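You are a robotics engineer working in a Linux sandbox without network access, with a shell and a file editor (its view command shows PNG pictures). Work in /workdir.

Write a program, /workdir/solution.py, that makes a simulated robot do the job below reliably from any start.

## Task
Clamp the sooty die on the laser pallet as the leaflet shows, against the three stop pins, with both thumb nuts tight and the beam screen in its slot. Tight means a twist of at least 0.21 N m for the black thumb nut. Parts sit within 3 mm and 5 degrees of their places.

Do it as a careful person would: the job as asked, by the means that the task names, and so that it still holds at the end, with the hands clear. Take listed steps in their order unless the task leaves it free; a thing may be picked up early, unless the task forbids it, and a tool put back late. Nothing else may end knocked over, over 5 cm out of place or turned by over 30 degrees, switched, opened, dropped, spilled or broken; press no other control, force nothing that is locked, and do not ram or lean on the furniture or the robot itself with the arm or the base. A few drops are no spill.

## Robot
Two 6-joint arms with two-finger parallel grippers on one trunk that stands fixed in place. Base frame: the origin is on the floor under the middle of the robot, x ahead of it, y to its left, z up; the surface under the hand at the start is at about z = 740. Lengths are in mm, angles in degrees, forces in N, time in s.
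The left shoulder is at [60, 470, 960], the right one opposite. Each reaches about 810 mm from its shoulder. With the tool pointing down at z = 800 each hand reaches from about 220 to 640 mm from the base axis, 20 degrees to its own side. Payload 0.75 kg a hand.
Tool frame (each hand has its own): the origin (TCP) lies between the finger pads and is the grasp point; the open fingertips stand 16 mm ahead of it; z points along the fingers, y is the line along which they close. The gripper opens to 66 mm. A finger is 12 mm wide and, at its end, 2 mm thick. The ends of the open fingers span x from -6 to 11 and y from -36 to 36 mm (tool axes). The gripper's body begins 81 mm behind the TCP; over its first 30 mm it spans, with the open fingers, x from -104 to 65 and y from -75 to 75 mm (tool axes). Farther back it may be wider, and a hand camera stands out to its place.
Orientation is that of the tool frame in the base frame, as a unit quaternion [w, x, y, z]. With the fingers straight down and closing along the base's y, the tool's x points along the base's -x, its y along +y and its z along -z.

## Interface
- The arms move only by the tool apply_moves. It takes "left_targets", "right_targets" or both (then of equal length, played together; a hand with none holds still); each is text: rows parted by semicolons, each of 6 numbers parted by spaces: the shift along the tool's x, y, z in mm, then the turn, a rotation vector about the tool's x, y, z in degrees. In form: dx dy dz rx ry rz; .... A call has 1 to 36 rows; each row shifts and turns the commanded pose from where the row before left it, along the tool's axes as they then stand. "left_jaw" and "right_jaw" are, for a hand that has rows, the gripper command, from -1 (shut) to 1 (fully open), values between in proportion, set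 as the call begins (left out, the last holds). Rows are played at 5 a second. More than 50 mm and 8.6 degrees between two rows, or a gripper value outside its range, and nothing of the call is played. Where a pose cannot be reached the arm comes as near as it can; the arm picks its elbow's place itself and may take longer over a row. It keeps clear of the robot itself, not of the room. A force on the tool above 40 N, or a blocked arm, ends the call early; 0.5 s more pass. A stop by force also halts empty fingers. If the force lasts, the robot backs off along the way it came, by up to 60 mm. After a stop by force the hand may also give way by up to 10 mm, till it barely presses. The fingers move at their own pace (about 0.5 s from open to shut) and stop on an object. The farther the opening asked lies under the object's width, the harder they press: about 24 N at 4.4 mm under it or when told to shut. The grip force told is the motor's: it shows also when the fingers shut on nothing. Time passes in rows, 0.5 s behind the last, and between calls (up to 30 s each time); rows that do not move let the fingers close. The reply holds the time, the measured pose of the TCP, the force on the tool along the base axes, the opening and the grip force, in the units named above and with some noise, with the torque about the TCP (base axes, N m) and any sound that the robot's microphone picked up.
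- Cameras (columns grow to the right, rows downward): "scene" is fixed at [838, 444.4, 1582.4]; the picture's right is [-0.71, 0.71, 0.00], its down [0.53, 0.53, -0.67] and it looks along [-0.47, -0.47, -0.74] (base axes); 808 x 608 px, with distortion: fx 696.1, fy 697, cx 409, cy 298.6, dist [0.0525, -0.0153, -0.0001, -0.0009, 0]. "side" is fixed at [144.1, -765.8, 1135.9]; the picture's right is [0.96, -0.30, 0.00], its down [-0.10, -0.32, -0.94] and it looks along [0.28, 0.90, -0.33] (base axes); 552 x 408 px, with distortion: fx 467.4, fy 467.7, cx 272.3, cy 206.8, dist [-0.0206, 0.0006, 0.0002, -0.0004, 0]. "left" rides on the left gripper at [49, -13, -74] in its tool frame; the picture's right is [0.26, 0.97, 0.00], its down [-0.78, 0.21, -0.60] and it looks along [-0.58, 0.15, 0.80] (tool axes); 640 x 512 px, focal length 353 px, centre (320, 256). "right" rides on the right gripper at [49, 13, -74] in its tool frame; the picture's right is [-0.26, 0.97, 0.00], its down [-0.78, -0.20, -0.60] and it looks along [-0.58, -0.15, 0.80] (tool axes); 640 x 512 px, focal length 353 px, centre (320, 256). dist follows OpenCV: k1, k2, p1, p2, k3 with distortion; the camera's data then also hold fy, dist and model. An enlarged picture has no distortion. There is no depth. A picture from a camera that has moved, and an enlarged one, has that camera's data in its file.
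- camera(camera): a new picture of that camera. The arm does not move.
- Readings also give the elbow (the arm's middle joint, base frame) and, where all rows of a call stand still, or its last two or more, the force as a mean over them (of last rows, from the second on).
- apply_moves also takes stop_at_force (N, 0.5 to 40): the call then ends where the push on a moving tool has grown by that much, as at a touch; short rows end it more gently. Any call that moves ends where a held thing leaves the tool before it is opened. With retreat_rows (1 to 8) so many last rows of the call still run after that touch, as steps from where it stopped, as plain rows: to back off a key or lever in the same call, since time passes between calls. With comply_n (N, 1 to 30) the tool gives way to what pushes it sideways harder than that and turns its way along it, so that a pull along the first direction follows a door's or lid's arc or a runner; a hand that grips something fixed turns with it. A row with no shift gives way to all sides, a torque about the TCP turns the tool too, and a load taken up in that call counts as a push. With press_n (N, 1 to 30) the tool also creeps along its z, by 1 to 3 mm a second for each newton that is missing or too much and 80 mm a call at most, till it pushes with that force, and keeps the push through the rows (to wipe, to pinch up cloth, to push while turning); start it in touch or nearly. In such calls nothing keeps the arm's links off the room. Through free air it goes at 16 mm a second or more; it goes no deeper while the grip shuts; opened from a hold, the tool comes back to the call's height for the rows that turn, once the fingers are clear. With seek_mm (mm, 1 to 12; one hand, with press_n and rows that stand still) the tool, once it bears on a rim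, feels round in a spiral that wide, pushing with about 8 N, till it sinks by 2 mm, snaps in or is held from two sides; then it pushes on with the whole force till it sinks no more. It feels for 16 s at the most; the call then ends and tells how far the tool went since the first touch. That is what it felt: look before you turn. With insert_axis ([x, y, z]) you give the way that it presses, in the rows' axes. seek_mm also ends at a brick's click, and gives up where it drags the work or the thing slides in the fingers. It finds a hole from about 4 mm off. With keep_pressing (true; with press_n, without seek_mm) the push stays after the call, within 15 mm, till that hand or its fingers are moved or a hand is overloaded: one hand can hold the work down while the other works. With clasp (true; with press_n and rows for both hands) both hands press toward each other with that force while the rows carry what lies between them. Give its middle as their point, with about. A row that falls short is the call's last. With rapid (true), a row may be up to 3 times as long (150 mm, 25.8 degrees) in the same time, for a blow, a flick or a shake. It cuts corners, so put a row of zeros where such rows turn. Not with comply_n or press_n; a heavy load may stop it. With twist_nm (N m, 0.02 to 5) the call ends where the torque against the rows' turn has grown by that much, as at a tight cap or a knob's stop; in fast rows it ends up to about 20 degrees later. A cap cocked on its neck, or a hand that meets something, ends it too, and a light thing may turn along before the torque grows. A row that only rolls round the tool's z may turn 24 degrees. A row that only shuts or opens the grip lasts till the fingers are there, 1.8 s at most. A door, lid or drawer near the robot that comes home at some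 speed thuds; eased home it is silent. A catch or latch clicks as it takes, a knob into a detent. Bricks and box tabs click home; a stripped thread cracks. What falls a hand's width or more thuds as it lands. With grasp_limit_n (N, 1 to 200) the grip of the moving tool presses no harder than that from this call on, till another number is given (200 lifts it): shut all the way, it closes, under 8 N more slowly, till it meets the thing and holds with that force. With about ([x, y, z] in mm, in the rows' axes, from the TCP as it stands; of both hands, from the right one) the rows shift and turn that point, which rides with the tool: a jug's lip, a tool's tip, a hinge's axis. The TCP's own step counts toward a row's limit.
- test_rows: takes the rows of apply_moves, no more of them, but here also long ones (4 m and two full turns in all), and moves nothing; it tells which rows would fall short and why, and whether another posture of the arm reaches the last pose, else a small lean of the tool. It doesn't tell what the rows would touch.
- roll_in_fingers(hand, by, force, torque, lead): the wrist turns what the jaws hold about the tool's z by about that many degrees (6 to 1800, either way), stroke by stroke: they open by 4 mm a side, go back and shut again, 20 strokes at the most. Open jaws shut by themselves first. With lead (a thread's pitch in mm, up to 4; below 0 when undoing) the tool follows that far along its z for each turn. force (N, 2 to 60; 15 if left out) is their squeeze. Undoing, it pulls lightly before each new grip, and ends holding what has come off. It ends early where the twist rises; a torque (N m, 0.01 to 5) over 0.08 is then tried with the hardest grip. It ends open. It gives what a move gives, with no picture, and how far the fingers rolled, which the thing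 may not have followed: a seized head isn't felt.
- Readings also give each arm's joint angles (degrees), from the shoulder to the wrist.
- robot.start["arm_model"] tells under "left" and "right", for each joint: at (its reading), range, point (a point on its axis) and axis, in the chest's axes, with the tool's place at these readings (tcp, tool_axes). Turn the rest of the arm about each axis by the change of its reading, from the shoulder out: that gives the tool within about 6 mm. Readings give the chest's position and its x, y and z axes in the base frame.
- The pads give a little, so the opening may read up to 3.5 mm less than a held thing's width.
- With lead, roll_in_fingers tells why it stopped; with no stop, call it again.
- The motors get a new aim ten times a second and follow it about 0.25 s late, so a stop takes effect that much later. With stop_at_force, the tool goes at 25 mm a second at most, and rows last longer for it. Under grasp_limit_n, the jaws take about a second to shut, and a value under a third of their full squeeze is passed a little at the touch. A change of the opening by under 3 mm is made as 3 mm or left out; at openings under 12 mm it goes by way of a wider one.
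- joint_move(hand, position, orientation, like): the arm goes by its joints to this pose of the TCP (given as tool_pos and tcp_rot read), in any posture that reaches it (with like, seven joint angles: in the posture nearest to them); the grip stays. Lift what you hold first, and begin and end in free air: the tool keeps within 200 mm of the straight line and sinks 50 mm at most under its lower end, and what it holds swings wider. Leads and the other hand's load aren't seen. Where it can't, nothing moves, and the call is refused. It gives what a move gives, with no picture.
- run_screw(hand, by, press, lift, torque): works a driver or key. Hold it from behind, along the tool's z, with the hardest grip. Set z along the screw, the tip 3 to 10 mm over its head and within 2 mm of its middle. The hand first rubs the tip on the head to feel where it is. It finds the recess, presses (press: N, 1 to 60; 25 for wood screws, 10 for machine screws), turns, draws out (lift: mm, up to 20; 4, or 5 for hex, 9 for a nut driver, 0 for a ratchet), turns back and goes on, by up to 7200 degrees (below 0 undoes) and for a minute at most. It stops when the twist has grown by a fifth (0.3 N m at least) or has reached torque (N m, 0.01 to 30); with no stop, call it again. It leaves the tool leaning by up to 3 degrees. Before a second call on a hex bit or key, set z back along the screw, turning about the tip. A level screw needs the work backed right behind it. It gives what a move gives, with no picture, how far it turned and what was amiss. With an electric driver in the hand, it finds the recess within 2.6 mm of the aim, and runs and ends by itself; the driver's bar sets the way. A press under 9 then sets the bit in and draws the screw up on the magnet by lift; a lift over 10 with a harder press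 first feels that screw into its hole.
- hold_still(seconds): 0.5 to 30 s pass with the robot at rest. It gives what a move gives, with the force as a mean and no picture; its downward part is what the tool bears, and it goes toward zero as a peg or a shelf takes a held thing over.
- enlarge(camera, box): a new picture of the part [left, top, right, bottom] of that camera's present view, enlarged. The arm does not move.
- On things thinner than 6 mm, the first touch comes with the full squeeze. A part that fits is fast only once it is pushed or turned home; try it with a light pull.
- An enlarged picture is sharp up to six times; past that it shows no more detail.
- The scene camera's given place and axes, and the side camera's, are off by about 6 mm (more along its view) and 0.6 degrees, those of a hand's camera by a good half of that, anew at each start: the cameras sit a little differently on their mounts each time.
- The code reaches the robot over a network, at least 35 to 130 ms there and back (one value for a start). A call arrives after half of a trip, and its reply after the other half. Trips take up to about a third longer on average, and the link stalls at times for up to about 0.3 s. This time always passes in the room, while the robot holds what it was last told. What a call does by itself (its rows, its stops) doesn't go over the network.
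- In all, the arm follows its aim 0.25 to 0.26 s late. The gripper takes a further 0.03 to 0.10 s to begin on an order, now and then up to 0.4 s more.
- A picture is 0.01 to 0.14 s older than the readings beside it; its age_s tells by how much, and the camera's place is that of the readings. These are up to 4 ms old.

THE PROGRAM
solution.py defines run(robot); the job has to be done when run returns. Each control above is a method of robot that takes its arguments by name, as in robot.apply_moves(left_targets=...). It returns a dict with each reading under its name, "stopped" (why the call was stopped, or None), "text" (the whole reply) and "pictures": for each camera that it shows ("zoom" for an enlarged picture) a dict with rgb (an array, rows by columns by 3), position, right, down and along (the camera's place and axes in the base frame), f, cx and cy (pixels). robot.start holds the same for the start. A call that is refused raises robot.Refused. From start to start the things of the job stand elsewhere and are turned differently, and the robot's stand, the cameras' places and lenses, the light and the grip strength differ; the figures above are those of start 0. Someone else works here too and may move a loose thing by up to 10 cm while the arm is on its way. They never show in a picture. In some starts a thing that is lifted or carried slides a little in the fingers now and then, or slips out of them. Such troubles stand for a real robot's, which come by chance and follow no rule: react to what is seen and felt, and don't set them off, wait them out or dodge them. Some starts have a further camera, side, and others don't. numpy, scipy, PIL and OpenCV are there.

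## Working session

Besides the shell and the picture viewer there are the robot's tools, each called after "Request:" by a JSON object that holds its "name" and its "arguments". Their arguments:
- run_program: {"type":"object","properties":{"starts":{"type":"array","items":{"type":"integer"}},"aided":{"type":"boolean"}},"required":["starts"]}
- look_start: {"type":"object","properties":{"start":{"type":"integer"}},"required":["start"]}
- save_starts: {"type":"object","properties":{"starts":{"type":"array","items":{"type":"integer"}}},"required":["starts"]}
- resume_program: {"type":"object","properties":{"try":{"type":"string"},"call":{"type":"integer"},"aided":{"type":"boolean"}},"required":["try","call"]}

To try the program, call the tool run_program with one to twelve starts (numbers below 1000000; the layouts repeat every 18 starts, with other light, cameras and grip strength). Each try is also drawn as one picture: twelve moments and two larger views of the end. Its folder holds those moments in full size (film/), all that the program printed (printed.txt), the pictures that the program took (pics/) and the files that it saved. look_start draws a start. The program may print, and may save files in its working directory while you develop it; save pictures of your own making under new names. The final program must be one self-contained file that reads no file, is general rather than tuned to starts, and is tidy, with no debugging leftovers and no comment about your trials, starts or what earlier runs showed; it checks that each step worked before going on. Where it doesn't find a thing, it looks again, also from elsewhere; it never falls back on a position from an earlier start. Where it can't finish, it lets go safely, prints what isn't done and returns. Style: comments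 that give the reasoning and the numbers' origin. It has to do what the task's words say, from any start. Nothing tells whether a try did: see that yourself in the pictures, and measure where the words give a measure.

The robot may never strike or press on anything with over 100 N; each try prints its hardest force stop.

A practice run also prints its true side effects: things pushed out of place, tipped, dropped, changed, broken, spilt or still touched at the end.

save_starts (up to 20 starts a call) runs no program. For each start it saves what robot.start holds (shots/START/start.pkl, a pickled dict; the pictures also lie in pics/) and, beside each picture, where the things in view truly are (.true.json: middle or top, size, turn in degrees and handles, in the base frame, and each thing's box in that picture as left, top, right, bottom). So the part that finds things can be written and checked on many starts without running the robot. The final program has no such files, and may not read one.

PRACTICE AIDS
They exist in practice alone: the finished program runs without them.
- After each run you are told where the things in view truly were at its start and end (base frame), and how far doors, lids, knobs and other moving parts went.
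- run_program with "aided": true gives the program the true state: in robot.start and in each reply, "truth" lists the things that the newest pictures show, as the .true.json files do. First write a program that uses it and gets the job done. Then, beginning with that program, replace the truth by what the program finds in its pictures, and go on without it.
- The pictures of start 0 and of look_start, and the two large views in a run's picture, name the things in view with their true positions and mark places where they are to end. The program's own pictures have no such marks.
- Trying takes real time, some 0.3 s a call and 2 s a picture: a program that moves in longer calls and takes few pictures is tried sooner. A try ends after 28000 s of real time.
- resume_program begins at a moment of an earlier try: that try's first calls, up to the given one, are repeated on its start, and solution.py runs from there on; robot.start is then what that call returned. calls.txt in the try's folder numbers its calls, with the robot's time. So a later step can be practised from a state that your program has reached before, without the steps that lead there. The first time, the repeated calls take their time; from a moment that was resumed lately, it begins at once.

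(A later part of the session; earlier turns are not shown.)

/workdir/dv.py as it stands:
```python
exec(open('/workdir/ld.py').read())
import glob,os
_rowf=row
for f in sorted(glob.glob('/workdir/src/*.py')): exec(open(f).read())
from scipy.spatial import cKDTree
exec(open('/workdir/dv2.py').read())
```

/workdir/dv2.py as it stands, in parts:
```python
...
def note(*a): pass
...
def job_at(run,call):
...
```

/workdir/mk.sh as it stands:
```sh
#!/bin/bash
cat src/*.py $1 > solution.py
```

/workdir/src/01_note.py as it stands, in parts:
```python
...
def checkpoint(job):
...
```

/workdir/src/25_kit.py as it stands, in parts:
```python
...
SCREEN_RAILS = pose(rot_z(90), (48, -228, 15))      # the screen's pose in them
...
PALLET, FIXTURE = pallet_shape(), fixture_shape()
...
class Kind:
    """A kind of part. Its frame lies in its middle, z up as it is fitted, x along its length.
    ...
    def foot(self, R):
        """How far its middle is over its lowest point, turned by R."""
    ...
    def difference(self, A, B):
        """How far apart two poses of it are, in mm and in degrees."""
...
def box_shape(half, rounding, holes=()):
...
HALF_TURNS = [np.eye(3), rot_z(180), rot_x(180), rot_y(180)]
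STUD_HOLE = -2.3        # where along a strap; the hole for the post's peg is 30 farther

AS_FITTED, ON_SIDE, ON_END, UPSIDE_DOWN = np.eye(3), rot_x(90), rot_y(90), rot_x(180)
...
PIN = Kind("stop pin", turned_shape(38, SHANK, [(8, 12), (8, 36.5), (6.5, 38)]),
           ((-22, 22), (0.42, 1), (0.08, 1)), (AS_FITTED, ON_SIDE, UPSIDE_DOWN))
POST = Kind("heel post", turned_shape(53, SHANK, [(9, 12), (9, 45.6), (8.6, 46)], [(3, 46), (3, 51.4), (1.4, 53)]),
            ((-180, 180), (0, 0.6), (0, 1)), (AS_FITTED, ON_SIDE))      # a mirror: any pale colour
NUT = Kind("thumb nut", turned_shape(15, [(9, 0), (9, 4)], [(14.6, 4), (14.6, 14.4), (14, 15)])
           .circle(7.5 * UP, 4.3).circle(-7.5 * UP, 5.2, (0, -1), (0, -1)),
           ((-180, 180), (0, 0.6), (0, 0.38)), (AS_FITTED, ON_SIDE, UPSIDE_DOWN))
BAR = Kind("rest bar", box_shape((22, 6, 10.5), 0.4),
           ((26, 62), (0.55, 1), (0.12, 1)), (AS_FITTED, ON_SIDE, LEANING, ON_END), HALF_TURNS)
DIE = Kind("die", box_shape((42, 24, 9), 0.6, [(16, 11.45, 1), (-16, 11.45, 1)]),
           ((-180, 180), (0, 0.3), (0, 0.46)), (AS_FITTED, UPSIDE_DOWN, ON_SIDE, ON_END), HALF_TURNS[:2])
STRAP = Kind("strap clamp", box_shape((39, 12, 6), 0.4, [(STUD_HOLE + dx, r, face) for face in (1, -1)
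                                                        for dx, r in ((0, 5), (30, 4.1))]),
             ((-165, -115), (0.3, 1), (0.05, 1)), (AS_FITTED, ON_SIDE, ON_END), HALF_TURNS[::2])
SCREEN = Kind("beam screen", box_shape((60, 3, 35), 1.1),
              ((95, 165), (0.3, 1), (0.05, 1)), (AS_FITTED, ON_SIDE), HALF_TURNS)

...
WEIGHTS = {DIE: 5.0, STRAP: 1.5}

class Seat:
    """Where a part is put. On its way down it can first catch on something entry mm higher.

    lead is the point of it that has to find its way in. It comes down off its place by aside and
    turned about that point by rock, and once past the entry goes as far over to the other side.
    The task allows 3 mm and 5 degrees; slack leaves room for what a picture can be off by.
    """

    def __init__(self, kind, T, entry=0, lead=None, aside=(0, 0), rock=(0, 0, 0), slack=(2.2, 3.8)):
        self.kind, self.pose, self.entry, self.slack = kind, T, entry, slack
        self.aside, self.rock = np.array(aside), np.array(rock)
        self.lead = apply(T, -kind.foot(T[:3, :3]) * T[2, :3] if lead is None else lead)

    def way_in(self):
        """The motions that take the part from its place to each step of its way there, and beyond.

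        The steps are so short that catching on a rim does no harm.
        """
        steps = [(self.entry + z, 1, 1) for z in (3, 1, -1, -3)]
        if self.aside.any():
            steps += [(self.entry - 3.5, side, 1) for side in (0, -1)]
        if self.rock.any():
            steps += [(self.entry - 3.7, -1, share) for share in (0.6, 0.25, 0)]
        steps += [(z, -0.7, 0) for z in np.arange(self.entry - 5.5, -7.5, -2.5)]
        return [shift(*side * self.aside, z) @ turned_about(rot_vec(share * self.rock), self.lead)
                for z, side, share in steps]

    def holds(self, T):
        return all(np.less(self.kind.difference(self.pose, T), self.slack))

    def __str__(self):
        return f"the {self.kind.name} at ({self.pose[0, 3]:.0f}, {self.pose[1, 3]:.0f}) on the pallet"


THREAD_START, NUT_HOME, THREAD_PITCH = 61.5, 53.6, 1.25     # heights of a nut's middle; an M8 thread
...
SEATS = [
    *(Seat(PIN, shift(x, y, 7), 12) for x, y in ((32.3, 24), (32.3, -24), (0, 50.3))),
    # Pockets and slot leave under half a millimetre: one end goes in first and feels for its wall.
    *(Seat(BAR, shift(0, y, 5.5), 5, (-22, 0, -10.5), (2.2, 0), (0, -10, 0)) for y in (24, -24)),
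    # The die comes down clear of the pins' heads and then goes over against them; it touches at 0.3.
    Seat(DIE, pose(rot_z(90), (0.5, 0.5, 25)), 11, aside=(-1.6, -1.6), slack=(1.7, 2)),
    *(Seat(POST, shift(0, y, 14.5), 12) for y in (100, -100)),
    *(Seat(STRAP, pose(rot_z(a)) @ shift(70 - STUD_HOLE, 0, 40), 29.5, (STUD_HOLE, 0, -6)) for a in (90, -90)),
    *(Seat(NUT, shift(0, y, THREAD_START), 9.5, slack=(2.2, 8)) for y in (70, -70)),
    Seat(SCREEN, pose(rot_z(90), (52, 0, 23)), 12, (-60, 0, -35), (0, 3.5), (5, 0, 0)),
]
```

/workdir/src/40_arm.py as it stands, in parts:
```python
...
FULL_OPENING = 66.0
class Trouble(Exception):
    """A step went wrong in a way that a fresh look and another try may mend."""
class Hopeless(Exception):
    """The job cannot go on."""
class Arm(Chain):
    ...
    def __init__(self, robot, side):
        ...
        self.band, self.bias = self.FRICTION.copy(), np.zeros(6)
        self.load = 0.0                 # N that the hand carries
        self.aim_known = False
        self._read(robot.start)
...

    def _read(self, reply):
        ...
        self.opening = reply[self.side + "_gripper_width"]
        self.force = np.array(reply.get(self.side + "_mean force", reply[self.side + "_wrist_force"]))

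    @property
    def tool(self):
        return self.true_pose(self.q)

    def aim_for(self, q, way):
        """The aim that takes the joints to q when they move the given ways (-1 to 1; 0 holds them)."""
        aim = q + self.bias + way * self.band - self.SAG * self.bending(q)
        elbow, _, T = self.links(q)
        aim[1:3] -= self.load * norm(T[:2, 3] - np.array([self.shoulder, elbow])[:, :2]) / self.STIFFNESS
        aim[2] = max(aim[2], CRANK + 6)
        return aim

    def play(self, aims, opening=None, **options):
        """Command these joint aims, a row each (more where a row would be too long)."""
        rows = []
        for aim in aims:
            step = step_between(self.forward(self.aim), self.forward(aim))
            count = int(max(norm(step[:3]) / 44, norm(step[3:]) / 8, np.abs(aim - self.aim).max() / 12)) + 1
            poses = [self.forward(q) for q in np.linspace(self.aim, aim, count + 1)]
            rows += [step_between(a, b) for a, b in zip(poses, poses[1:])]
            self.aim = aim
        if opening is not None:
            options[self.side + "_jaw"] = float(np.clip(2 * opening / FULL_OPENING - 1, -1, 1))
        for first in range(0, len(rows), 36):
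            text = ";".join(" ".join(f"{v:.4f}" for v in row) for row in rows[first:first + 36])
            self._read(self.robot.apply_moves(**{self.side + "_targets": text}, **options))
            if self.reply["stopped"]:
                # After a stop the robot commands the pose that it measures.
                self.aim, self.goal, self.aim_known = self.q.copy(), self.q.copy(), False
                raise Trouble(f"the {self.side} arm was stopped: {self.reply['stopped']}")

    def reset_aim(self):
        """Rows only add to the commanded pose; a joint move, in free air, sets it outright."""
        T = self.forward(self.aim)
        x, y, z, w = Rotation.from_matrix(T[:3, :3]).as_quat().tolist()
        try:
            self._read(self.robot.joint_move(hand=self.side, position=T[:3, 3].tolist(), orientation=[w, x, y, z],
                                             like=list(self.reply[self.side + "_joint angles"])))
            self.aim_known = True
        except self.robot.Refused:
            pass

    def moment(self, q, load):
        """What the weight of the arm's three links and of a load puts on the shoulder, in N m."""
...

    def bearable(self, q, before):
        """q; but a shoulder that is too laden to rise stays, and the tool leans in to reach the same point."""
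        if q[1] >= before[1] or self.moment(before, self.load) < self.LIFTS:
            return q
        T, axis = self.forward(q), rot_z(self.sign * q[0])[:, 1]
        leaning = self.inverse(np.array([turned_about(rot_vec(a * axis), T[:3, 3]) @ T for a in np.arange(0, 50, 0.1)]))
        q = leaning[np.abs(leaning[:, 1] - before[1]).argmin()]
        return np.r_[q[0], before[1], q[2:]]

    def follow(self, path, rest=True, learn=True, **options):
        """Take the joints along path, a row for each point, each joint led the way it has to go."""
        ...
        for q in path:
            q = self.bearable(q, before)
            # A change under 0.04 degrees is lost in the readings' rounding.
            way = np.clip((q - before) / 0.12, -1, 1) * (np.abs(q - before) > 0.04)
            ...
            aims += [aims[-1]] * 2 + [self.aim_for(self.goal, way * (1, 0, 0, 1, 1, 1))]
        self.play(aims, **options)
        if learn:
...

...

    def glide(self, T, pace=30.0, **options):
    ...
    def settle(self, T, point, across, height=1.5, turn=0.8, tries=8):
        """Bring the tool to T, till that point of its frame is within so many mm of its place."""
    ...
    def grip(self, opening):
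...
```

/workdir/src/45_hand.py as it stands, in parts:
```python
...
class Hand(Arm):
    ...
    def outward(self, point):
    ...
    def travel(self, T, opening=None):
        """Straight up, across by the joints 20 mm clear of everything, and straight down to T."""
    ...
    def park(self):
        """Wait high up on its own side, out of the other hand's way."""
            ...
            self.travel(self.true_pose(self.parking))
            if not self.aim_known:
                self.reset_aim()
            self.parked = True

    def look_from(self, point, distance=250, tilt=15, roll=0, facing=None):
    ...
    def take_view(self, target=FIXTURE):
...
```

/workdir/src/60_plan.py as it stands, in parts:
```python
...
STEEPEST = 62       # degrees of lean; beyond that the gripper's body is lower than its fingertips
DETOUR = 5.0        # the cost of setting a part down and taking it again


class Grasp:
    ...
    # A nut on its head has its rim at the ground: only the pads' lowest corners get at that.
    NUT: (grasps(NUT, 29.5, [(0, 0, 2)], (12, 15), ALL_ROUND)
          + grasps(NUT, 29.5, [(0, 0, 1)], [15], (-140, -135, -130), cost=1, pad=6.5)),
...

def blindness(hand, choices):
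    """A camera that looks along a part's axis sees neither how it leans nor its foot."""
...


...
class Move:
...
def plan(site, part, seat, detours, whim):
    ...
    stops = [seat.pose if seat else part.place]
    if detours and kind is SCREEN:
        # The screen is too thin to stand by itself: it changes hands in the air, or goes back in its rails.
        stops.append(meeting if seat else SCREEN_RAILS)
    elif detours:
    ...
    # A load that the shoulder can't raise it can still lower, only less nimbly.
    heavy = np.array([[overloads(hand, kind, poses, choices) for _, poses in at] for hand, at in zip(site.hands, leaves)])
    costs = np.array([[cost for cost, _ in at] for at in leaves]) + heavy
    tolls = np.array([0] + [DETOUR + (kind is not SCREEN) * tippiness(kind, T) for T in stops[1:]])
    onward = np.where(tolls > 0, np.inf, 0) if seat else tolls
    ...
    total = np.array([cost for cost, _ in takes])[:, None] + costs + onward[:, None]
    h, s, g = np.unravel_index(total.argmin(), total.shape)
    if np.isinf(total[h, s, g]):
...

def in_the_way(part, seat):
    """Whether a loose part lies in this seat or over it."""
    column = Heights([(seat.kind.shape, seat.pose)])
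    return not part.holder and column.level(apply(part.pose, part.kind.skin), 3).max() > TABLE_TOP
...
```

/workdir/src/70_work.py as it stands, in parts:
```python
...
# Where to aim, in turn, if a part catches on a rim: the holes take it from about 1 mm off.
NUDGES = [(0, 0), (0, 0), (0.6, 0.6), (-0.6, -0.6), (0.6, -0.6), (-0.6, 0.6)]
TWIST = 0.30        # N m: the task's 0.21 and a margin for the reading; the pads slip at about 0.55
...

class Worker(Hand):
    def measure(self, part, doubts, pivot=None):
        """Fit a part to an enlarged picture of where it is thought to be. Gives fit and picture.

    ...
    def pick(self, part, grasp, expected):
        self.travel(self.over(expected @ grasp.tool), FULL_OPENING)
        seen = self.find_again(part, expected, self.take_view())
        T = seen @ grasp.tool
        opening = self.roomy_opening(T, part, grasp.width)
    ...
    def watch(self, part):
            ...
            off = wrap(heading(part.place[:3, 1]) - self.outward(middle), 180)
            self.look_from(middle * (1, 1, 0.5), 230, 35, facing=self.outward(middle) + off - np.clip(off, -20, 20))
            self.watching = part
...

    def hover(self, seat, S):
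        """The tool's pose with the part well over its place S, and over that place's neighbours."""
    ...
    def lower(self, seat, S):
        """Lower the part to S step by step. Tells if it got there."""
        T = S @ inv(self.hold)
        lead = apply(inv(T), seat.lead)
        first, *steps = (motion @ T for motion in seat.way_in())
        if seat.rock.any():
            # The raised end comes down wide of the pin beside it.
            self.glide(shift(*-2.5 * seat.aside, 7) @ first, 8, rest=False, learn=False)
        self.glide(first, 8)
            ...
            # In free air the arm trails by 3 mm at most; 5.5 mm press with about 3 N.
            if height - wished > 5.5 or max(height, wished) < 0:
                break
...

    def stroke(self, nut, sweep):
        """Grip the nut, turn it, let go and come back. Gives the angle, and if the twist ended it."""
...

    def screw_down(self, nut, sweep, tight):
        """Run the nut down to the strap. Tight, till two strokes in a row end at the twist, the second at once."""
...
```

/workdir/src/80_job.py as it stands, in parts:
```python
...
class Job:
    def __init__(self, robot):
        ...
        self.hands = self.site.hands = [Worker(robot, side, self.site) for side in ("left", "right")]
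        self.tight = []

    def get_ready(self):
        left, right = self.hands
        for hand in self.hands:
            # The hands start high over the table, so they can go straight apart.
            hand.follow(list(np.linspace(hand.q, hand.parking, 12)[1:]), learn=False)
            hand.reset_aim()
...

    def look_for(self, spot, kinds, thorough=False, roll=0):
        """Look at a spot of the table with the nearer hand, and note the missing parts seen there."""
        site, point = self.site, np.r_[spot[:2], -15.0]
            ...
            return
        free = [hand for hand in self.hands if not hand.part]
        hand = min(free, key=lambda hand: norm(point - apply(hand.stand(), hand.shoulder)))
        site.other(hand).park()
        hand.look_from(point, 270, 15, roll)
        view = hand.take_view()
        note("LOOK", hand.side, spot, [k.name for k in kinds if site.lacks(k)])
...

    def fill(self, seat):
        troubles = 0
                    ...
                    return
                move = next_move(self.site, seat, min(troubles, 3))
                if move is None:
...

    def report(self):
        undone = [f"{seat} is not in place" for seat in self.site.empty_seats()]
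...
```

```bash
cd /workdir; sed -n 286,303p all_truth.txt; sed -n 49,62p runs/016_start17/notes.txt | cut -c1-200; ls runs/016_start17/s0[01]* | head -20; grep "beam screen" all_truth.txt
```

```text
START 17 ['scene', 'right', 'left', 'side'] [ 115.5 -733.  1375.8] [344.8, 78.6, 966.7] [347.7, -292.1, 1039.1]
    beam screen [472, -298, 787] -90.0 0 [752.0, 822.0]
    black thumb nut [301, -66, 759] -163.0 0 [752.0, 767.0]
    black thumb nut [307, 63, 759] -111.0 0 [752.0, 767.0]
    cream kit board [382, -70, 754] -90.0 0 [740.0, 768.0]
    heel post [417, 244, 779] -174.0 0 [752.0, 805.0]
    heel post [437, 207, 779] 12.0 0 [752.0, 805.0]
    laser pallet [424, -70, 794] -90.0 0 [752.0, 835.0]
    pallet leaflet [651, -157, 873] -88.0 0 [740.0, 1005.0]
    rest bar [357, 217, 762] 156.0 0 [752.0, 773.0]
    rest bar [502, 300, 750] -25.0 0 [740.0, 761.0]
    sooty die [414, -253, 761] 119.0 0 [752.0, 770.0]
    stop pin [476, 79, 771] -76.0 0 [752.0, 790.0]
    stop pin [493, 147, 771] -177.0 0 [752.0, 790.0]
    stop pin [535, 244, 748] -89.0 90 [737.0, 759.0]
    strap clamp [310, -298, 766] -90.0 0 [760.0, 772.0]
    strap clamp [310, -165, 766] -90.0 0 [760.0, 772.0]
  298   37 LOOK right (-100, -130) ['strap clamp', 'beam screen', 'die']
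  298   37 snap 15 wide
  310   39 candidate strap clamp 0.74 0.92 401 [-113.38  -94.71   -6.73] [0.01 0.   1.  ]
  310   39 snap 16 cand
  326   43 candidate die 0.65 0.86 429 [  -9.51 -183.26  -11.25] [0.01 0.   1.  ]
  326   43 snap 17 cand
  331   43 calibrate right 0.72 306 [-0.1   0.59 -0.74  0.26  0.07  0.14] [0.69 0.66 0.54 0.2  0.14 0.11]
  331   43 LOOK right (-10, -250) ['strap clamp', 'beam screen']
  331   43 snap 18 wide
  339   45 candidate beam screen 0.57 0.81 153 [  96.53 -229.77  -29.08] [ 1.   -0.01  0.01]
  339   45 snap 19 cand
  346   45 calibrate right 0.86 414 [-0.89 -1.52  0.25 -0.3   0.2   0.03] [0.51 0.58 0.59 0.13 0.15 0.1 ]
  346   45 LOOK right (-100, -250) ['strap clamp']
  347   45 snap 20 wide
runs/016_start17/s001_wide.jpg
runs/016_start17/s002_cand.jpg
runs/016_start17/s003_cand.jpg
runs/016_start17/s004_wide.jpg
runs/016_start17/s005_cand.jpg
runs/016_start17/s006_cand.jpg
runs/016_start17/s007_cand.jpg
runs/016_start17/s008_cand.jpg
runs/016_start17/s009_wide.jpg
runs/016_start17/s010_cand.jpg
runs/016_start17/s011_cand.jpg
runs/016_start17/s012_cand.jpg
runs/016_start17/s013_wide.jpg
runs/016_start17/s014_cand.jpg
runs/016_start17/s015_wide.jpg
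runs/016_start17/s016_cand.jpg
runs/016_start17/s017_cand.jpg
runs/016_start17/s018_wide.jpg
runs/016_start17/s019_cand.jpg
    beam screen [472, -198, 787] -90.0 0 [752.0, 822.0]
    beam screen [522, -148, 787] -90.0 0 [752.0, 822.0]
    beam screen [522, -248, 787] -90.0 0 [752.0, 822.0]
    beam screen [472, -148, 787] -90.0 0 [752.0, 822.0]
    beam screen [522, -148, 787] -90.0 0 [752.0, 822.0]
    beam screen [472, -148, 787] -90.0 0 [752.0, 822.0]
    beam screen [522, -148, 787] -90.0 0 [752.0, 822.0]
    beam screen [522, -198, 787] -90.0 0 [752.0, 822.0]
    beam screen [472, -98, 787] -90.0 0 [752.0, 822.0]
    beam screen [472, -198, 787] -90.0 0 [752.0, 822.0]
    beam screen [522, -148, 787] -90.0 0 [752.0, 822.0]
    beam screen [522, -198, 787] -90.0 0 [752.0, 822.0]
    beam screen [572, -198, 787] -90.0 0 [752.0, 822.0]
    beam screen [472, -148, 787] -90.0 0 [752.0, 822.0]
    beam screen [472, -98, 787] -90.0 0 [752.0, 822.0]
    beam screen [572, -148, 787] -90.0 0 [752.0, 822.0]
    beam screen [522, -148, 787] -90.0 0 [752.0, 822.0]
    beam screen [472, -298, 787] -90.0 0 [752.0, 822.0]
```

View /workdir/runs/016_start17/film.png

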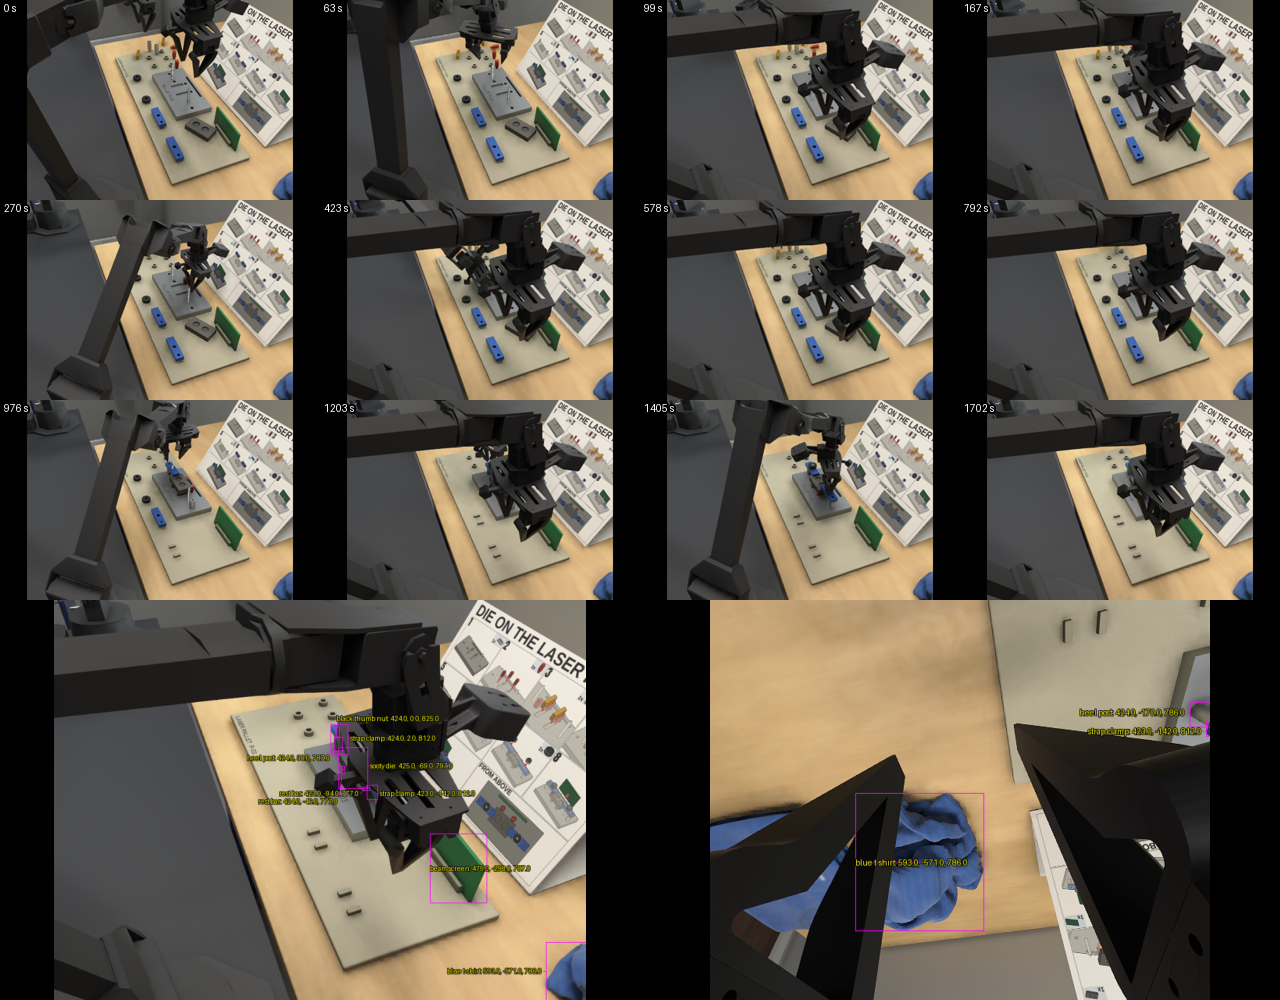

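```bash
cd /workdir; cp -r src src_v2; python - <<'E'
import re
def sub(f,a,b,n=1):
    s=open('src/'+f).read(); assert s.count(a)>=1,(f,a); assert n!=1 or s.count(a)==1,(f,a,s.count(a)); open('src/'+f,'w').write(s.replace(a,b))
def between(f,a,b,new):
    s=open('src/'+f).read(); i=s.index(a); j=s.index(b,i) if b else len(s); open('src/'+f,'w').write(s[:i]+new+s[j:])

# ---- kit
sub('25_kit.py','''SCREEN = Kind("beam screen", box_shape((60, 3, 35), 1.1),
              ((95, 165), (0.3, 1), (0.05, 1)), (AS_FITTED, ON_SIDE), HALF_TURNS)''',
'''SCREEN = Kind("beam screen", box_shape((60, 3, 35), 0.35),      # flat, it would be too wide for the fingers
              ((95, 165), (0.3, 1), (0.05, 1)), (AS_FITTED,), HALF_TURNS)''')
between('25_kit.py','class Seat:','    def holds(','''class Seat:
    """Where a part is put. On its way down it can first catch on something entry mm higher.

    lead is the point of it that has to find its way in. It may come down off its place by aside,
    and turned about the lead by rock; well past the entry it then goes over to its place, and on
    by the share beyond of aside, to lean on the wall there. Let go, a rocked part drops level.
    The task allows 3 mm and 5 degrees; slack leaves room for what a picture can be off by.
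    """

    def __init__(self, kind, T, entry=0, lead=None, aside=(0, 0), rock=(0, 0, 0), beyond=0, slack=(2.2, 3.8)):
        self.kind, self.pose, self.entry, self.beyond, self.slack = kind, T, entry, beyond, slack
        self.aside, self.rock = np.array(aside), np.array(rock)
        self.lead = apply(T, -kind.foot(T[:3, :3]) * T[2, :3] if lead is None else lead)

    def mirrored(self):
        """The same seat, entered with the part's other end first."""
        twin = copy.copy(self)
        twin.lead = apply(turned_about(rot_z(180), self.pose[:3, 3]), self.lead)
        twin.aside, twin.rock = -self.aside, -self.rock
        return twin

    def way_in(self):
        """The motions that take the part from its place to each step of its way there, and lower.

        The steps are so short that catching on a rim does no harm.
        """
        steps = [(self.entry + z, 1) for z in (3, 1, -1, -3, -5.5)]
        if self.aside.any():
            steps += [(self.entry - 5.5, side) for side in (0, -self.beyond)]
        steps += [(z, -self.beyond) for z in np.arange(self.entry - 8, -7.5, -2.5)]
        return [shift(*side * self.aside, z) @ turned_about(rot_vec(self.rock), self.lead) for z, side in steps]

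''')
between('25_kit.py','    # Pockets and slot leave',None,'''    # Pockets and slot leave under half a millimetre: one end goes in first and feels for its wall.
    # The rock is such that the other end is just inside when the first is at the bottom.
    *(Seat(BAR, shift(0, y, 5.5), 5, (-22, 0, -10.5), (1.8, 0), (0, -5, 0), 1) for y in (24, -24)),
    # The die comes down clear of the pins' heads and then goes over against them. It touches them
    # at 0.3, and they have so much play in their holes that they would give way to a push.
    Seat(DIE, pose(rot_z(90), (0.6, 0.6, 25)), 10, aside=(-1.8, -1.8), slack=(1.8, 2.5)),
    *(Seat(POST, shift(0, y, 14.5), 12) for y in (100, -100)),
    *(Seat(STRAP, pose(rot_z(a)) @ shift(70 - STUD_HOLE, 0, 40), 29.5, (STUD_HOLE, 0, -6)) for a in (90, -90)),
    *(Seat(NUT, shift(0, y, THREAD_START), 9.5, slack=(2.2, 8)) for y in (70, -70)),
    Seat(SCREEN, pose(rot_z(90), (52, 0, 22)), 13, (-60, 0, -35), (0, 3), (3.7, 0, 0), 0.7),
]
''')

# ---- arm
sub('40_arm.py','''        self.load = 0.0                 # N that the hand carries
''','''        self.way = np.zeros(6)          # which way each joint's aim now leads it
        self.load = 0.0                 # N that the hand carries
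''')
sub('40_arm.py','''        self.force = np.array(reply.get(self.side + "_mean force", reply[self.side + "_wrist_force"]))
''','''        self.force = np.array(reply.get(self.side + "_mean force", reply[self.side + "_wrist_force"]))
        if reply.get("stopped"):
            # After a stop the robot commands the pose that it measures.
            self.aim, self.goal, self.way, self.aim_known = self.q.copy(), self.q.copy(), np.zeros(6), False
            raise Trouble(f"the {self.side} arm was stopped: {reply['stopped']}")
''')
sub('40_arm.py','''            if self.reply["stopped"]:
                # After a stop the robot commands the pose that it measures.
                self.aim, self.goal, self.aim_known = self.q.copy(), self.q.copy(), False
                raise Trouble(f"the {self.side} arm was stopped: {self.reply['stopped']}")
''','')
sub('40_arm.py','''"""Rows only add to the commanded pose; a joint move, in free air, sets it outright."""''',
 '''"""Rows only add to the commanded pose, which can drift; a joint move, in free air, sets it outright."""''')
sub('40_arm.py','''    def bearable(self, q, before):''','''    def bearable(self, q, before, load):''')
sub('40_arm.py','''self.moment(before, self.load) < self.LIFTS''','''self.moment(before, load) < self.LIFTS''')
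sub('40_arm.py','''        leaning = self.inverse(np.array([turned_about(rot_vec(a * axis), T[:3, 3]) @ T for a in np.arange(0, 50, 0.1)]))
''','''        leans = np.array([turned_about(rot_vec(a * axis), T[:3, 3]) for a in np.arange(0, 50, 0.1)])
        leaning = self.inverse(leans @ T)
''')
between('40_arm.py','''            q = self.bearable(q, before)
''','''        self.play(aims, **options)''','''            q = self.bearable(q, before, self.load)
            # A change under 0.04 degrees is lost in the readings' rounding.
            way = np.clip((q - before) / 0.12, -1, 1) * (np.abs(q - before) > 0.04)
            if not aims and np.abs(way - self.way)[1:3].max() > 0.3:
                # Shoulder and elbow take up their friction first, or the wrist would set off without them.
                aims.append(self.aim + (way - self.way) * self.band)
            aims.append(self.aim_for(q, way))
            before = q
        self.goal, self.way = before, way
        if rest:
            # Left leading, shoulder and elbow would creep on by up to 0.4 mm a second.
            self.way = way * (1, 0, 0, 1, 1, 1)
            aims += [aims[-1]] * 2 + [self.aim_for(self.goal, self.way)]
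''')

# ---- hand
sub('45_hand.py','''            if not self.aim_known:
                self.reset_aim()
            self.parked = True''','''            self.reset_aim()
            self.parked = True''')

# ---- plan
sub('60_plan.py','''def blindness(''','''def strands(hand, kind, start, end):
    """Whether a shoulder that can't raise the part at the tool pose start would still hang too low at end."""
    load, wished = WEIGHTS.get(kind, 0), hand.joints_for(end)
    q = hand.bearable(wished, hand.joints_for(start), load)
    return q[1] > wished[1] + 2 and hand.moment(q, load) > hand.LIFTS - 0.2


def blindness(''')
sub('60_plan.py','''    if detours and kind is SCREEN:
        # The screen is too thin to stand by itself: it changes hands in the air, or goes back in its rails.
''','''    if detours and kind is SCREEN and whim <= MOST_WHIM:
        # The screen stands badly by itself: it changes hands in the air, or goes back in its rails.
''')
sub('60_plan.py','''DETOUR = 5.0        # the cost of setting a part down and taking it again
''','''DETOUR = 5.0        # the cost of setting a part down and taking it again
MOST_WHIM = 3       # how much chance may add to a grasp's cost while the job goes on
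''')
between('60_plan.py','''    h, s, g = np.unravel_index(total.argmin()''','''

def in_the_way''','''    for k in np.argsort(total, axis=None)[:np.isfinite(total).sum()]:
        h, s, g = np.unravel_index(k, total.shape)
        hand, grasp, start, end = site.hands[h], choices[g], takes[h][1][g], leaves[h][s][1][g]
        if not strands(hand, kind, start @ grasp.tool, end @ grasp.tool):
            rails = 16 * (stops[s] is SCREEN_RAILS)
            goal = seat if s == 0 else None if stops[s] is meeting else Seat(kind, stops[s], rails)
            return Move(total[h, s, g], hand, part, grasp, start, end, goal)
    return None
''')
sub('60_plan.py','''    heavy = np.array([[overloads(hand, kind, poses, choices) for _, poses in at] for hand, at in zip(site.hands, leaves)])
''','''    heavy = np.array([[overloads(hand, kind, poses, choices) for _, poses in at]
                      for hand, at in zip(site.hands, leaves)])
''')

# ---- work
f='70_work.py'
between(f,'''NUDGES = ''','''

class Worker''','''NUDGES = [(0, 0), (0, 0), (0.7, 0.7), (-0.7, -0.7), (1.2, -1.2), (-1.2, 1.2)]
# A nut's twist as it reads, in N m. Running free, that is under 0.1, mostly the wrist's friction.
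# Tight is the task's 0.21, that friction, and the reading's noise; the pads slip at about 0.5.
FREE, SNUG, TIGHT = 0.15, 0.18, 0.35
TURN_STEP = 7.5     # degrees in a row; the robot allows 8.6
FEELING_STEP = 3.0  # degrees; once the nut bears on its strap, they add 0.02 N m
FLATS = 45          # degrees from flat to flat of its rim; on the corners between, the pads hold half as much
''')
sub(f,'''        self.travel(self.over(expected @ grasp.tool), FULL_OPENING)
''','''        self.travel(self.over(expected @ grasp.tool), FULL_OPENING)
        self.reset_aim()
''')
between(f,'''            self.look_from(middle * (1, 1, 0.5)''','''    def hover(''','''            swing = off - np.clip(off, -20, 20) + self.site.chance.uniform(-8, 8)
            self.look_from(middle * (1, 1, 0.5), 230, 35, facing=self.outward(middle) + swing)
            self.watching = part
        self.take_view(PALLET)
        # Pocket, slot or pads fix where it is across its length.
        pivot = pose(part.place[:3, :3], apply(part.holder.tool, PINCH)) if part.holder else None
        return self.measure(part, [(2, 0.1, 2.5, 0.7, 4, 0.7), (8, 0.2, 8, 1, 16, 1)], pivot)[0]

    def check_hold(self):
        """See how the part sits in the fingers: it can slide along the pads and swing between them."""
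        part = self.part
        doubts = [(0.5, 1.5, 0.5, 2, 0.8, 2), (2.5, 1.5, 2.5, 2, 5, 2), (6, 1.5, 8, 3, 20, 3)]
        if part.kind is SCREEN:
            # This hand's camera sees the screen edge on, so it tells only what the other can't.
            self.hold = between_pads(self.hold)
            watched, doubts = self.site.other(self).watch(part), [(0.1, 1, 0.1, 1, 0.1, 1.5)]
            if not watched.good:
                return False
            self.hold = between_pads(inv(self.tool) @ watched.pose)
        fit, _ = self.measure(part, doubts, self.tool @ shift(*PINCH))
        if fit.good:
            self.hold = inv(self.tool) @ fit.pose
        return fit.good or part.kind is SCREEN

''')
sub(f,'''

class Worker''','''

def between_pads(hold):
    """A plate's pose in the tool's frame, with its middle plane put midway between the pads."""
    across = hold[:3, 1]
    return pose(shortest_turn(across, across * (0, 1, 0)) @ hold[:3, :3], hold[:3, 3] * (1, 0, 1))


class Worker''')
between(f,'''        T = S @ inv(self.hold)
        lead =''','''        first, *steps''','''        T = S @ inv(self.hold)
        if seat.kind is SCREEN:
            # The nearer to the pads it is touched, the less it swings in them.
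            seat = min(seat, seat.mirrored(), key=lambda option: norm(option.lead - T[:3, 3]))
        lead = apply(inv(T), seat.lead)
''')
sub(f,'''            if height - wished > 5.5 or max(height, wished) < 0:''','''            if height - wished > 5.6 or wished < -2 and height < 1:''')
between(f,'''    def stroke(self''',None,'''    @property
    def twist(self):
        """The torque against turning a nut down, by the wrist's last joint, which has the least friction."""
        return self.forward(self.q)[:3, 2] @ self.reply[self.side + "_torque"] / self.tool[2, 2]

    def turn_nut(self, at, angle, span, wanted, twists):
        """Turn the gripped nut on from angle, as far as span; at gives the tool's pose for an angle.

        Gives the angle reached, and whether the twist is as wanted. twists collects the readings.
        """
        narrowest = self.opening
        while angle < span - 2:
            # A stop on torque comes some 10 degrees late: it ends the free run, and short steps do the rest.
            running = max(twists[-5:]) < FREE
            angles = np.arange(span, angle + 1, -TURN_STEP)[::-1] if running else [angle + FEELING_STEP]
            path = np.array([self.joints_for(at(a)) for a in angles])
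            try:
                self.follow(path, rest=False, learn=False, **({"twist_nm": FREE} if running else {}))
            except Trouble:
                angle = angles[norm(path - self.q).argmin()]
                note("turn stop", angle, self.twist, self.reply["stopped"][:70])
                twists.append(FREE)
                continue
            angle, narrowest = angles[-1], min(narrowest, self.opening)
            twists.append(self.twist)
            note("turn", angle, self.twist, self.opening, apply(self.tool, PINCH) - apply(at(angle), PINCH), self.force)
            # Pads that are forced apart are sliding onto the rim's corners: they can give no more.
            slipping = self.opening > narrowest + 0.8
            if np.mean(twists[-2:]) > wanted or slipping and max(twists[-4:]) > wanted - 0.05:
                return angle, True
            if not self.holding(NUT_WIDTH) or norm(apply(self.tool, PINCH) - apply(at(angle), PINCH)) > 3.5:
                break
        return angle, False

    def stroke(self, nut, sweep, start, wanted, twists):
        """Grip the nut start degrees into the sweep, turn it, let go and come back to its next flats.

        Gives the angle of those, and whether the twist is as wanted.
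        """
        fit, _ = self.measure(nut, [(1, 1, 2.5, 1.5, 1.5, 1)])
        if not fit.good or norm(fit.pose[:2, 3] - nut.pose[:2, 3]) > 1.5:
            self.take_view(PALLET)
            fit, _ = self.measure(nut, [(1, 1, 2.5, 1.5, 1.5, 1)])
        middle, span = (fit.pose if fit.good else nut.pose)[:3, 3], (len(sweep) - 1) * TURN_STEP

        def at(angle):
            return pose(rot_z(-angle), middle - (angle - start) / 360 * THREAD_PITCH * UP) @ sweep[0]

        self.glide(at(start), 8)
        self.settle(at(start), PINCH, 1.2, 1.2, 1.5, 3)
        self.grip(0)
        if not self.holding(NUT_WIDTH):
            self.grip(44)
            raise Trouble("the fingers did not get the thumb nut")
        end, reached = self.turn_nut(at, start, span, wanted, twists)
        note("stroke", start, end, reached, middle[2])
        nut.pose = shift(*nut.seat.pose[:2, 3], max(middle[2] - (end - start) / 360 * THREAD_PITCH, NUT_HOME))
        self.grip(44)
        self.reset_aim()
        again = end % FLATS if span > FLATS + 10 else 0
        self.follow([self.joints_for(at(a)) for a in np.arange(again, end + 1, TURN_STEP)[::-1]])
        return again, reached

    def screw_down(self, nut, sweep, wanted):
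        """Run the nut down till it takes the wanted twist. Tells if it got there."""
        self.site.other(self).park()
        self.travel(self.over(shift(*nut.pose[:3, 3]) @ sweep[0]), FULL_OPENING)
        self.take_view(PALLET)
        self.grip(44)
        start, twists = 0, [FREE]
        # The thread takes 6.4 turns; a hand that slips on the rim needs more.
        for _ in range(int(10 * 360 / max((len(sweep) - 1) * TURN_STEP - FLATS, 30)) + 4):
            start, reached = self.stroke(nut, sweep, start, wanted, twists)
            turns_left = (nut.pose[2, 3] - NUT_HOME) / THREAD_PITCH
            # A picture gives the height to 2 mm; a twist farther up than that is not from the strap.
            if reached and turns_left < 2.5 or wanted == SNUG and turns_left < 1:
                return True
        return False
''')
sub('60_plan.py','''grasps(NUT, 29.5,''','''grasps(NUT, NUT_WIDTH,''',2)
sub('25_kit.py','''STUD_HOLE = -2.3 ''','''NUT_WIDTH = 29.5
STUD_HOLE = -2.3 ''')

# ---- job
f='80_job.py'
sub(f,'''        self.tight = []
''','''        self.tight = set()
''')
between(f,'''        for hand in self.hands:
            try:
                hand.recover()''','''    def fill(''','''        # One hand may be able to get away only after the other.
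        for hand in self.hands * 2:
            try:
                hand.recover()
            except Trouble as more:
                print("Trouble:", more)

''')
sub(f,'min(troubles, 3)','min(troubles, MOST_WHIM)')
between(f,'''    def screw_down(''','''    def report(''','''    def screw_down(self, nut, wanted):
        self.tight.discard(nut)
        for _ in range(4):
            try:
                hand, sweep = max(((hand, hand.sweep(nut)) for hand in self.hands), key=lambda pair: len(pair[1]))
                note("SWEEP", hand.side, len(sweep), nut.pose[:3, 3], wanted)
                if len(sweep) > 4 and hand.screw_down(nut, sweep, wanted):
                    self.tight |= {nut} if wanted == TIGHT else set()
                    return
            except Trouble as trouble:
                self.recover(trouble)
        raise Hopeless("a thumb nut does not get tight")

    def inspect(self):
        """Look over the clamped work: later steps may have moved what earlier ones had seated."""
        hand, middle = self.hands[0], 30 * UP
        self.site.other(hand).park()
        hand.look_from(middle, 230, 25)
        hand.take_view(PALLET)
        for part in self.site.parts:
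            if part.kind in (PIN, DIE, POST, STRAP):
                fit, _ = hand.measure(part, [(1.5, 1.5, 0.6, 1.5, 1.5, 2)], shift(*part.pose[:3, 3]))
                note("INSPECT", part.kind.name, fit.good, part.kind.difference(part.seat.pose, fit.pose))
                if fit.good and any(np.greater(part.kind.difference(part.seat.pose, fit.pose), (3, 5))):
                    part.seat = None

    def work(self):
        self.get_ready()
        for seat in SEATS[:-1]:
            checkpoint(self)
            self.fill(seat)
        # A toe presses the die outside its bar, so one strap tightened alone would tip it;
        # and tightening one nut may ease the other.
        first, second = (part for part in self.site.parts if part.kind is NUT)
        for nut, wanted in ((first, SNUG), (second, TIGHT), (first, TIGHT), (second, TIGHT)):
            checkpoint(self)
            self.screw_down(nut, wanted)
        checkpoint(self)
        self.fill(SEATS[-1])
        self.inspect()

    def leave(self):
        """Set down what a hand still holds, in the end wherever there is room, and take both hands away."""
        for whim, hand in itertools.product(range(1, MOST_WHIM + 3), self.hands):
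            try:
                move = plan(self.site, hand.part, None, True, whim) if hand.part else None
                if move:
                    move.hand.carry_out(move)
                hand.park()
            except Trouble as trouble:
                self.recover(trouble)

''')
sub('70_work.py','''        if not self.aim_known:
            self.parked = False
            self.park()
''','''        self.parked = self.parked and self.aim_known
        if not (self.part and self.aim_known):
            self.park()
''')
E
./mk.sh; python lint.py | grep -v "in top"; sed -n '/def recover/,/def sweep/p' src/70_work.py
```

```text
attrs? ['BytesIO', 'Pickler', 'Unpickler', '__module__', 'apply_moves', 'cached_property', 'default_rng', 'discard', 'enlarge', 'equations', 'joint_move', 'normal', 'process_time', 'simplices', 'time', 'uniform']
unused ['__getattr__', '__str__', 'persistent_id', 'persistent_load', 'restore']
long [16, 37, 564, 959, 1769, 1922]
    def recover(self):
        """After a trouble: note a part that is gone from the fingers, and get a known command."""
        if self.part:
            self.grip(0)
            if not self.holding(self.width):
                self.site.lose(self.part)
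                self.part.holder, self.part, self.load = None, None, 0.0
        self.parked = self.parked and self.aim_known
        if not (self.part and self.aim_known):
            self.park()

    def sweep(self, nut):
```

```bash
cd /workdir; python - <<'E'
def sub(f,a,b):
    s=open('src/'+f).read(); assert s.count(a)==1,(f,a,s.count(a)); open('src/'+f,'w').write(s.replace(a,b))
sub('80_job.py','''        free = [hand for hand in self.hands if not hand.part]
        hand = min(free, key=lambda hand: norm(point - apply(hand.stand(), hand.shoulder)))
        site.other(hand).park()
        hand.look_from(point, 270, 15, roll)
''','''        hand = self.onlooker(point)
        hand.look_from(point, 270, 15, roll)
''')
sub('80_job.py','''    def look_for(self''','''    def onlooker(self, point):
        """The empty hand that is nearest to the point, with the other one out of its way."""
        free = [hand for hand in self.hands if not hand.part]
        hand = min(free, key=lambda hand: norm(point - apply(hand.stand(), hand.shoulder)))
        self.site.other(hand).park()
        return hand

    def look_for(self''')
sub('80_job.py','''"""Look at a spot of the table with the nearer hand, and note''','''"""Look at a spot of the table, and note''')
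sub('80_job.py','''        hand, middle = self.hands[0], 30 * UP
        self.site.other(hand).park()
        hand.look_from(middle, 230, 25)
''','''        hand = self.onlooker(30 * UP)
        hand.look_from(30 * UP, 230, 25)
''')
E
./mk.sh; cat > t52.py <<'E'
exec(open('dv.py').read())
import re,time
for s in (0,1,2,3,4,7,8,11,12,13,15,17):
    run='016_start%d'%s
    cps=[int(l.split()[3]) for l in open(f'runs/{run}/notes.txt') if ' CHECKPOINT ' in l]
    job=job_at(run,cps[5]); site=job.site; seat=SEATS[5]; t=time.time()
    for k in range(4):
        m=next_move(site,seat,0)
        if m is None: print(s,'NONE'); break
        print(s,m.hand.side,m.part.kind.name,round(m.cost,1),m.seat,m.hand.joints_for(m.start@m.grasp.tool)[:3].round(),m.hand.joints_for(m.end@m.grasp.tool)[:3].round(),'lean %.0f %.0f'%tuple(angle_between((T@m.grasp.tool)[:3,2],-UP) for T in (m.start,m.end)),'%.0fs'%(time.time()-t))
        site.record(m.part,m.end)
        if m.seat is seat: break
E
python t52.py
```

```text
0 right die 2.3 the die at (1, 1) on the pallet [ 38.  31. 107.] [50. 55. 52.] lean 20 20 0s
1 left die 18.0 the die at (-124, 100) on the pallet [61. 63. 49.] [56. 52. 74.] lean 40 40 4s
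1 left die 0.8 the die at (1, 1) on the pallet [ 45.  30. 106.] [43. 54. 51.] lean 0 0 5s
2 right die 3.4 the die at (1, 1) on the pallet [28. 39. 90.] [46. 59. 42.] lean 10 10 0s
3 right die 6.8 the die at (-124, -10) on the pallet [48. 42. 84.] [69. 55. 58.] lean 10 10 4s
3 left die 0.1 the die at (1, 1) on the pallet [57. 38. 90.] [45. 46. 68.] lean 0 0 5s
4 right die 8.5 the die at (-124, 0) on the pallet [33. 38. 92.] [58. 57. 55.] lean 20 20 4s
4 left die 0.8 the die at (1, 1) on the pallet [52. 41. 85.] [42. 55. 50.] lean 0 0 4s
7 right die 35.0 the die at (-40, -250) on the pallet [ 15.  40. 107.] [19. 51. 69.] lean 50 40 4s
7 right die 8.2 the die at (1, 1) on the pallet [ 54.  36. 107.] [41. 56. 58.] lean 50 40 8s
8 right die 10.0 the die at (-40, -180) on the pallet [47. 44. 78.] [52. 49. 68.] lean 0 0 4s
8 left die 4.4 the die at (1, 1) on the pallet [63. 50. 71.] [32. 33. 99.] lean 30 30 4s
11 right die 6.6 the die at (1, 1) on the pallet [ 13.  32. 109.] [43. 60. 44.] lean 30 30 4s
12 right die 10.4 the die at (-201, -60) on the pallet [28. 42. 83.] [60. 48. 73.] lean 0 0 4s
12 left die 4.7 the die at (1, 1) on the pallet [55. 45. 86.] [35. 60. 44.] lean 30 30 4s
13 right die 12.0 the die at (-40, -240) on the pallet [45. 39. 90.] [44. 37. 94.] lean 0 0 4s
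13 right die 6.4 the die at (1, 1) on the pallet [ 55.  31. 113.] [52. 60. 45.] lean 30 30 4s
15 right die 8.3 the die at (-201, -80) on the pallet [39. 50. 66.] [60. 52. 64.] lean 0 0 3s
15 left die 2.4 the die at (1, 1) on the pallet [56. 44. 85.] [35. 57. 49.] lean 20 20 4s
17 right die 0.3 the die at (1, 1) on the pallet [ 31.  32. 103.] [47. 50. 60.] lean 0 0 0s
```

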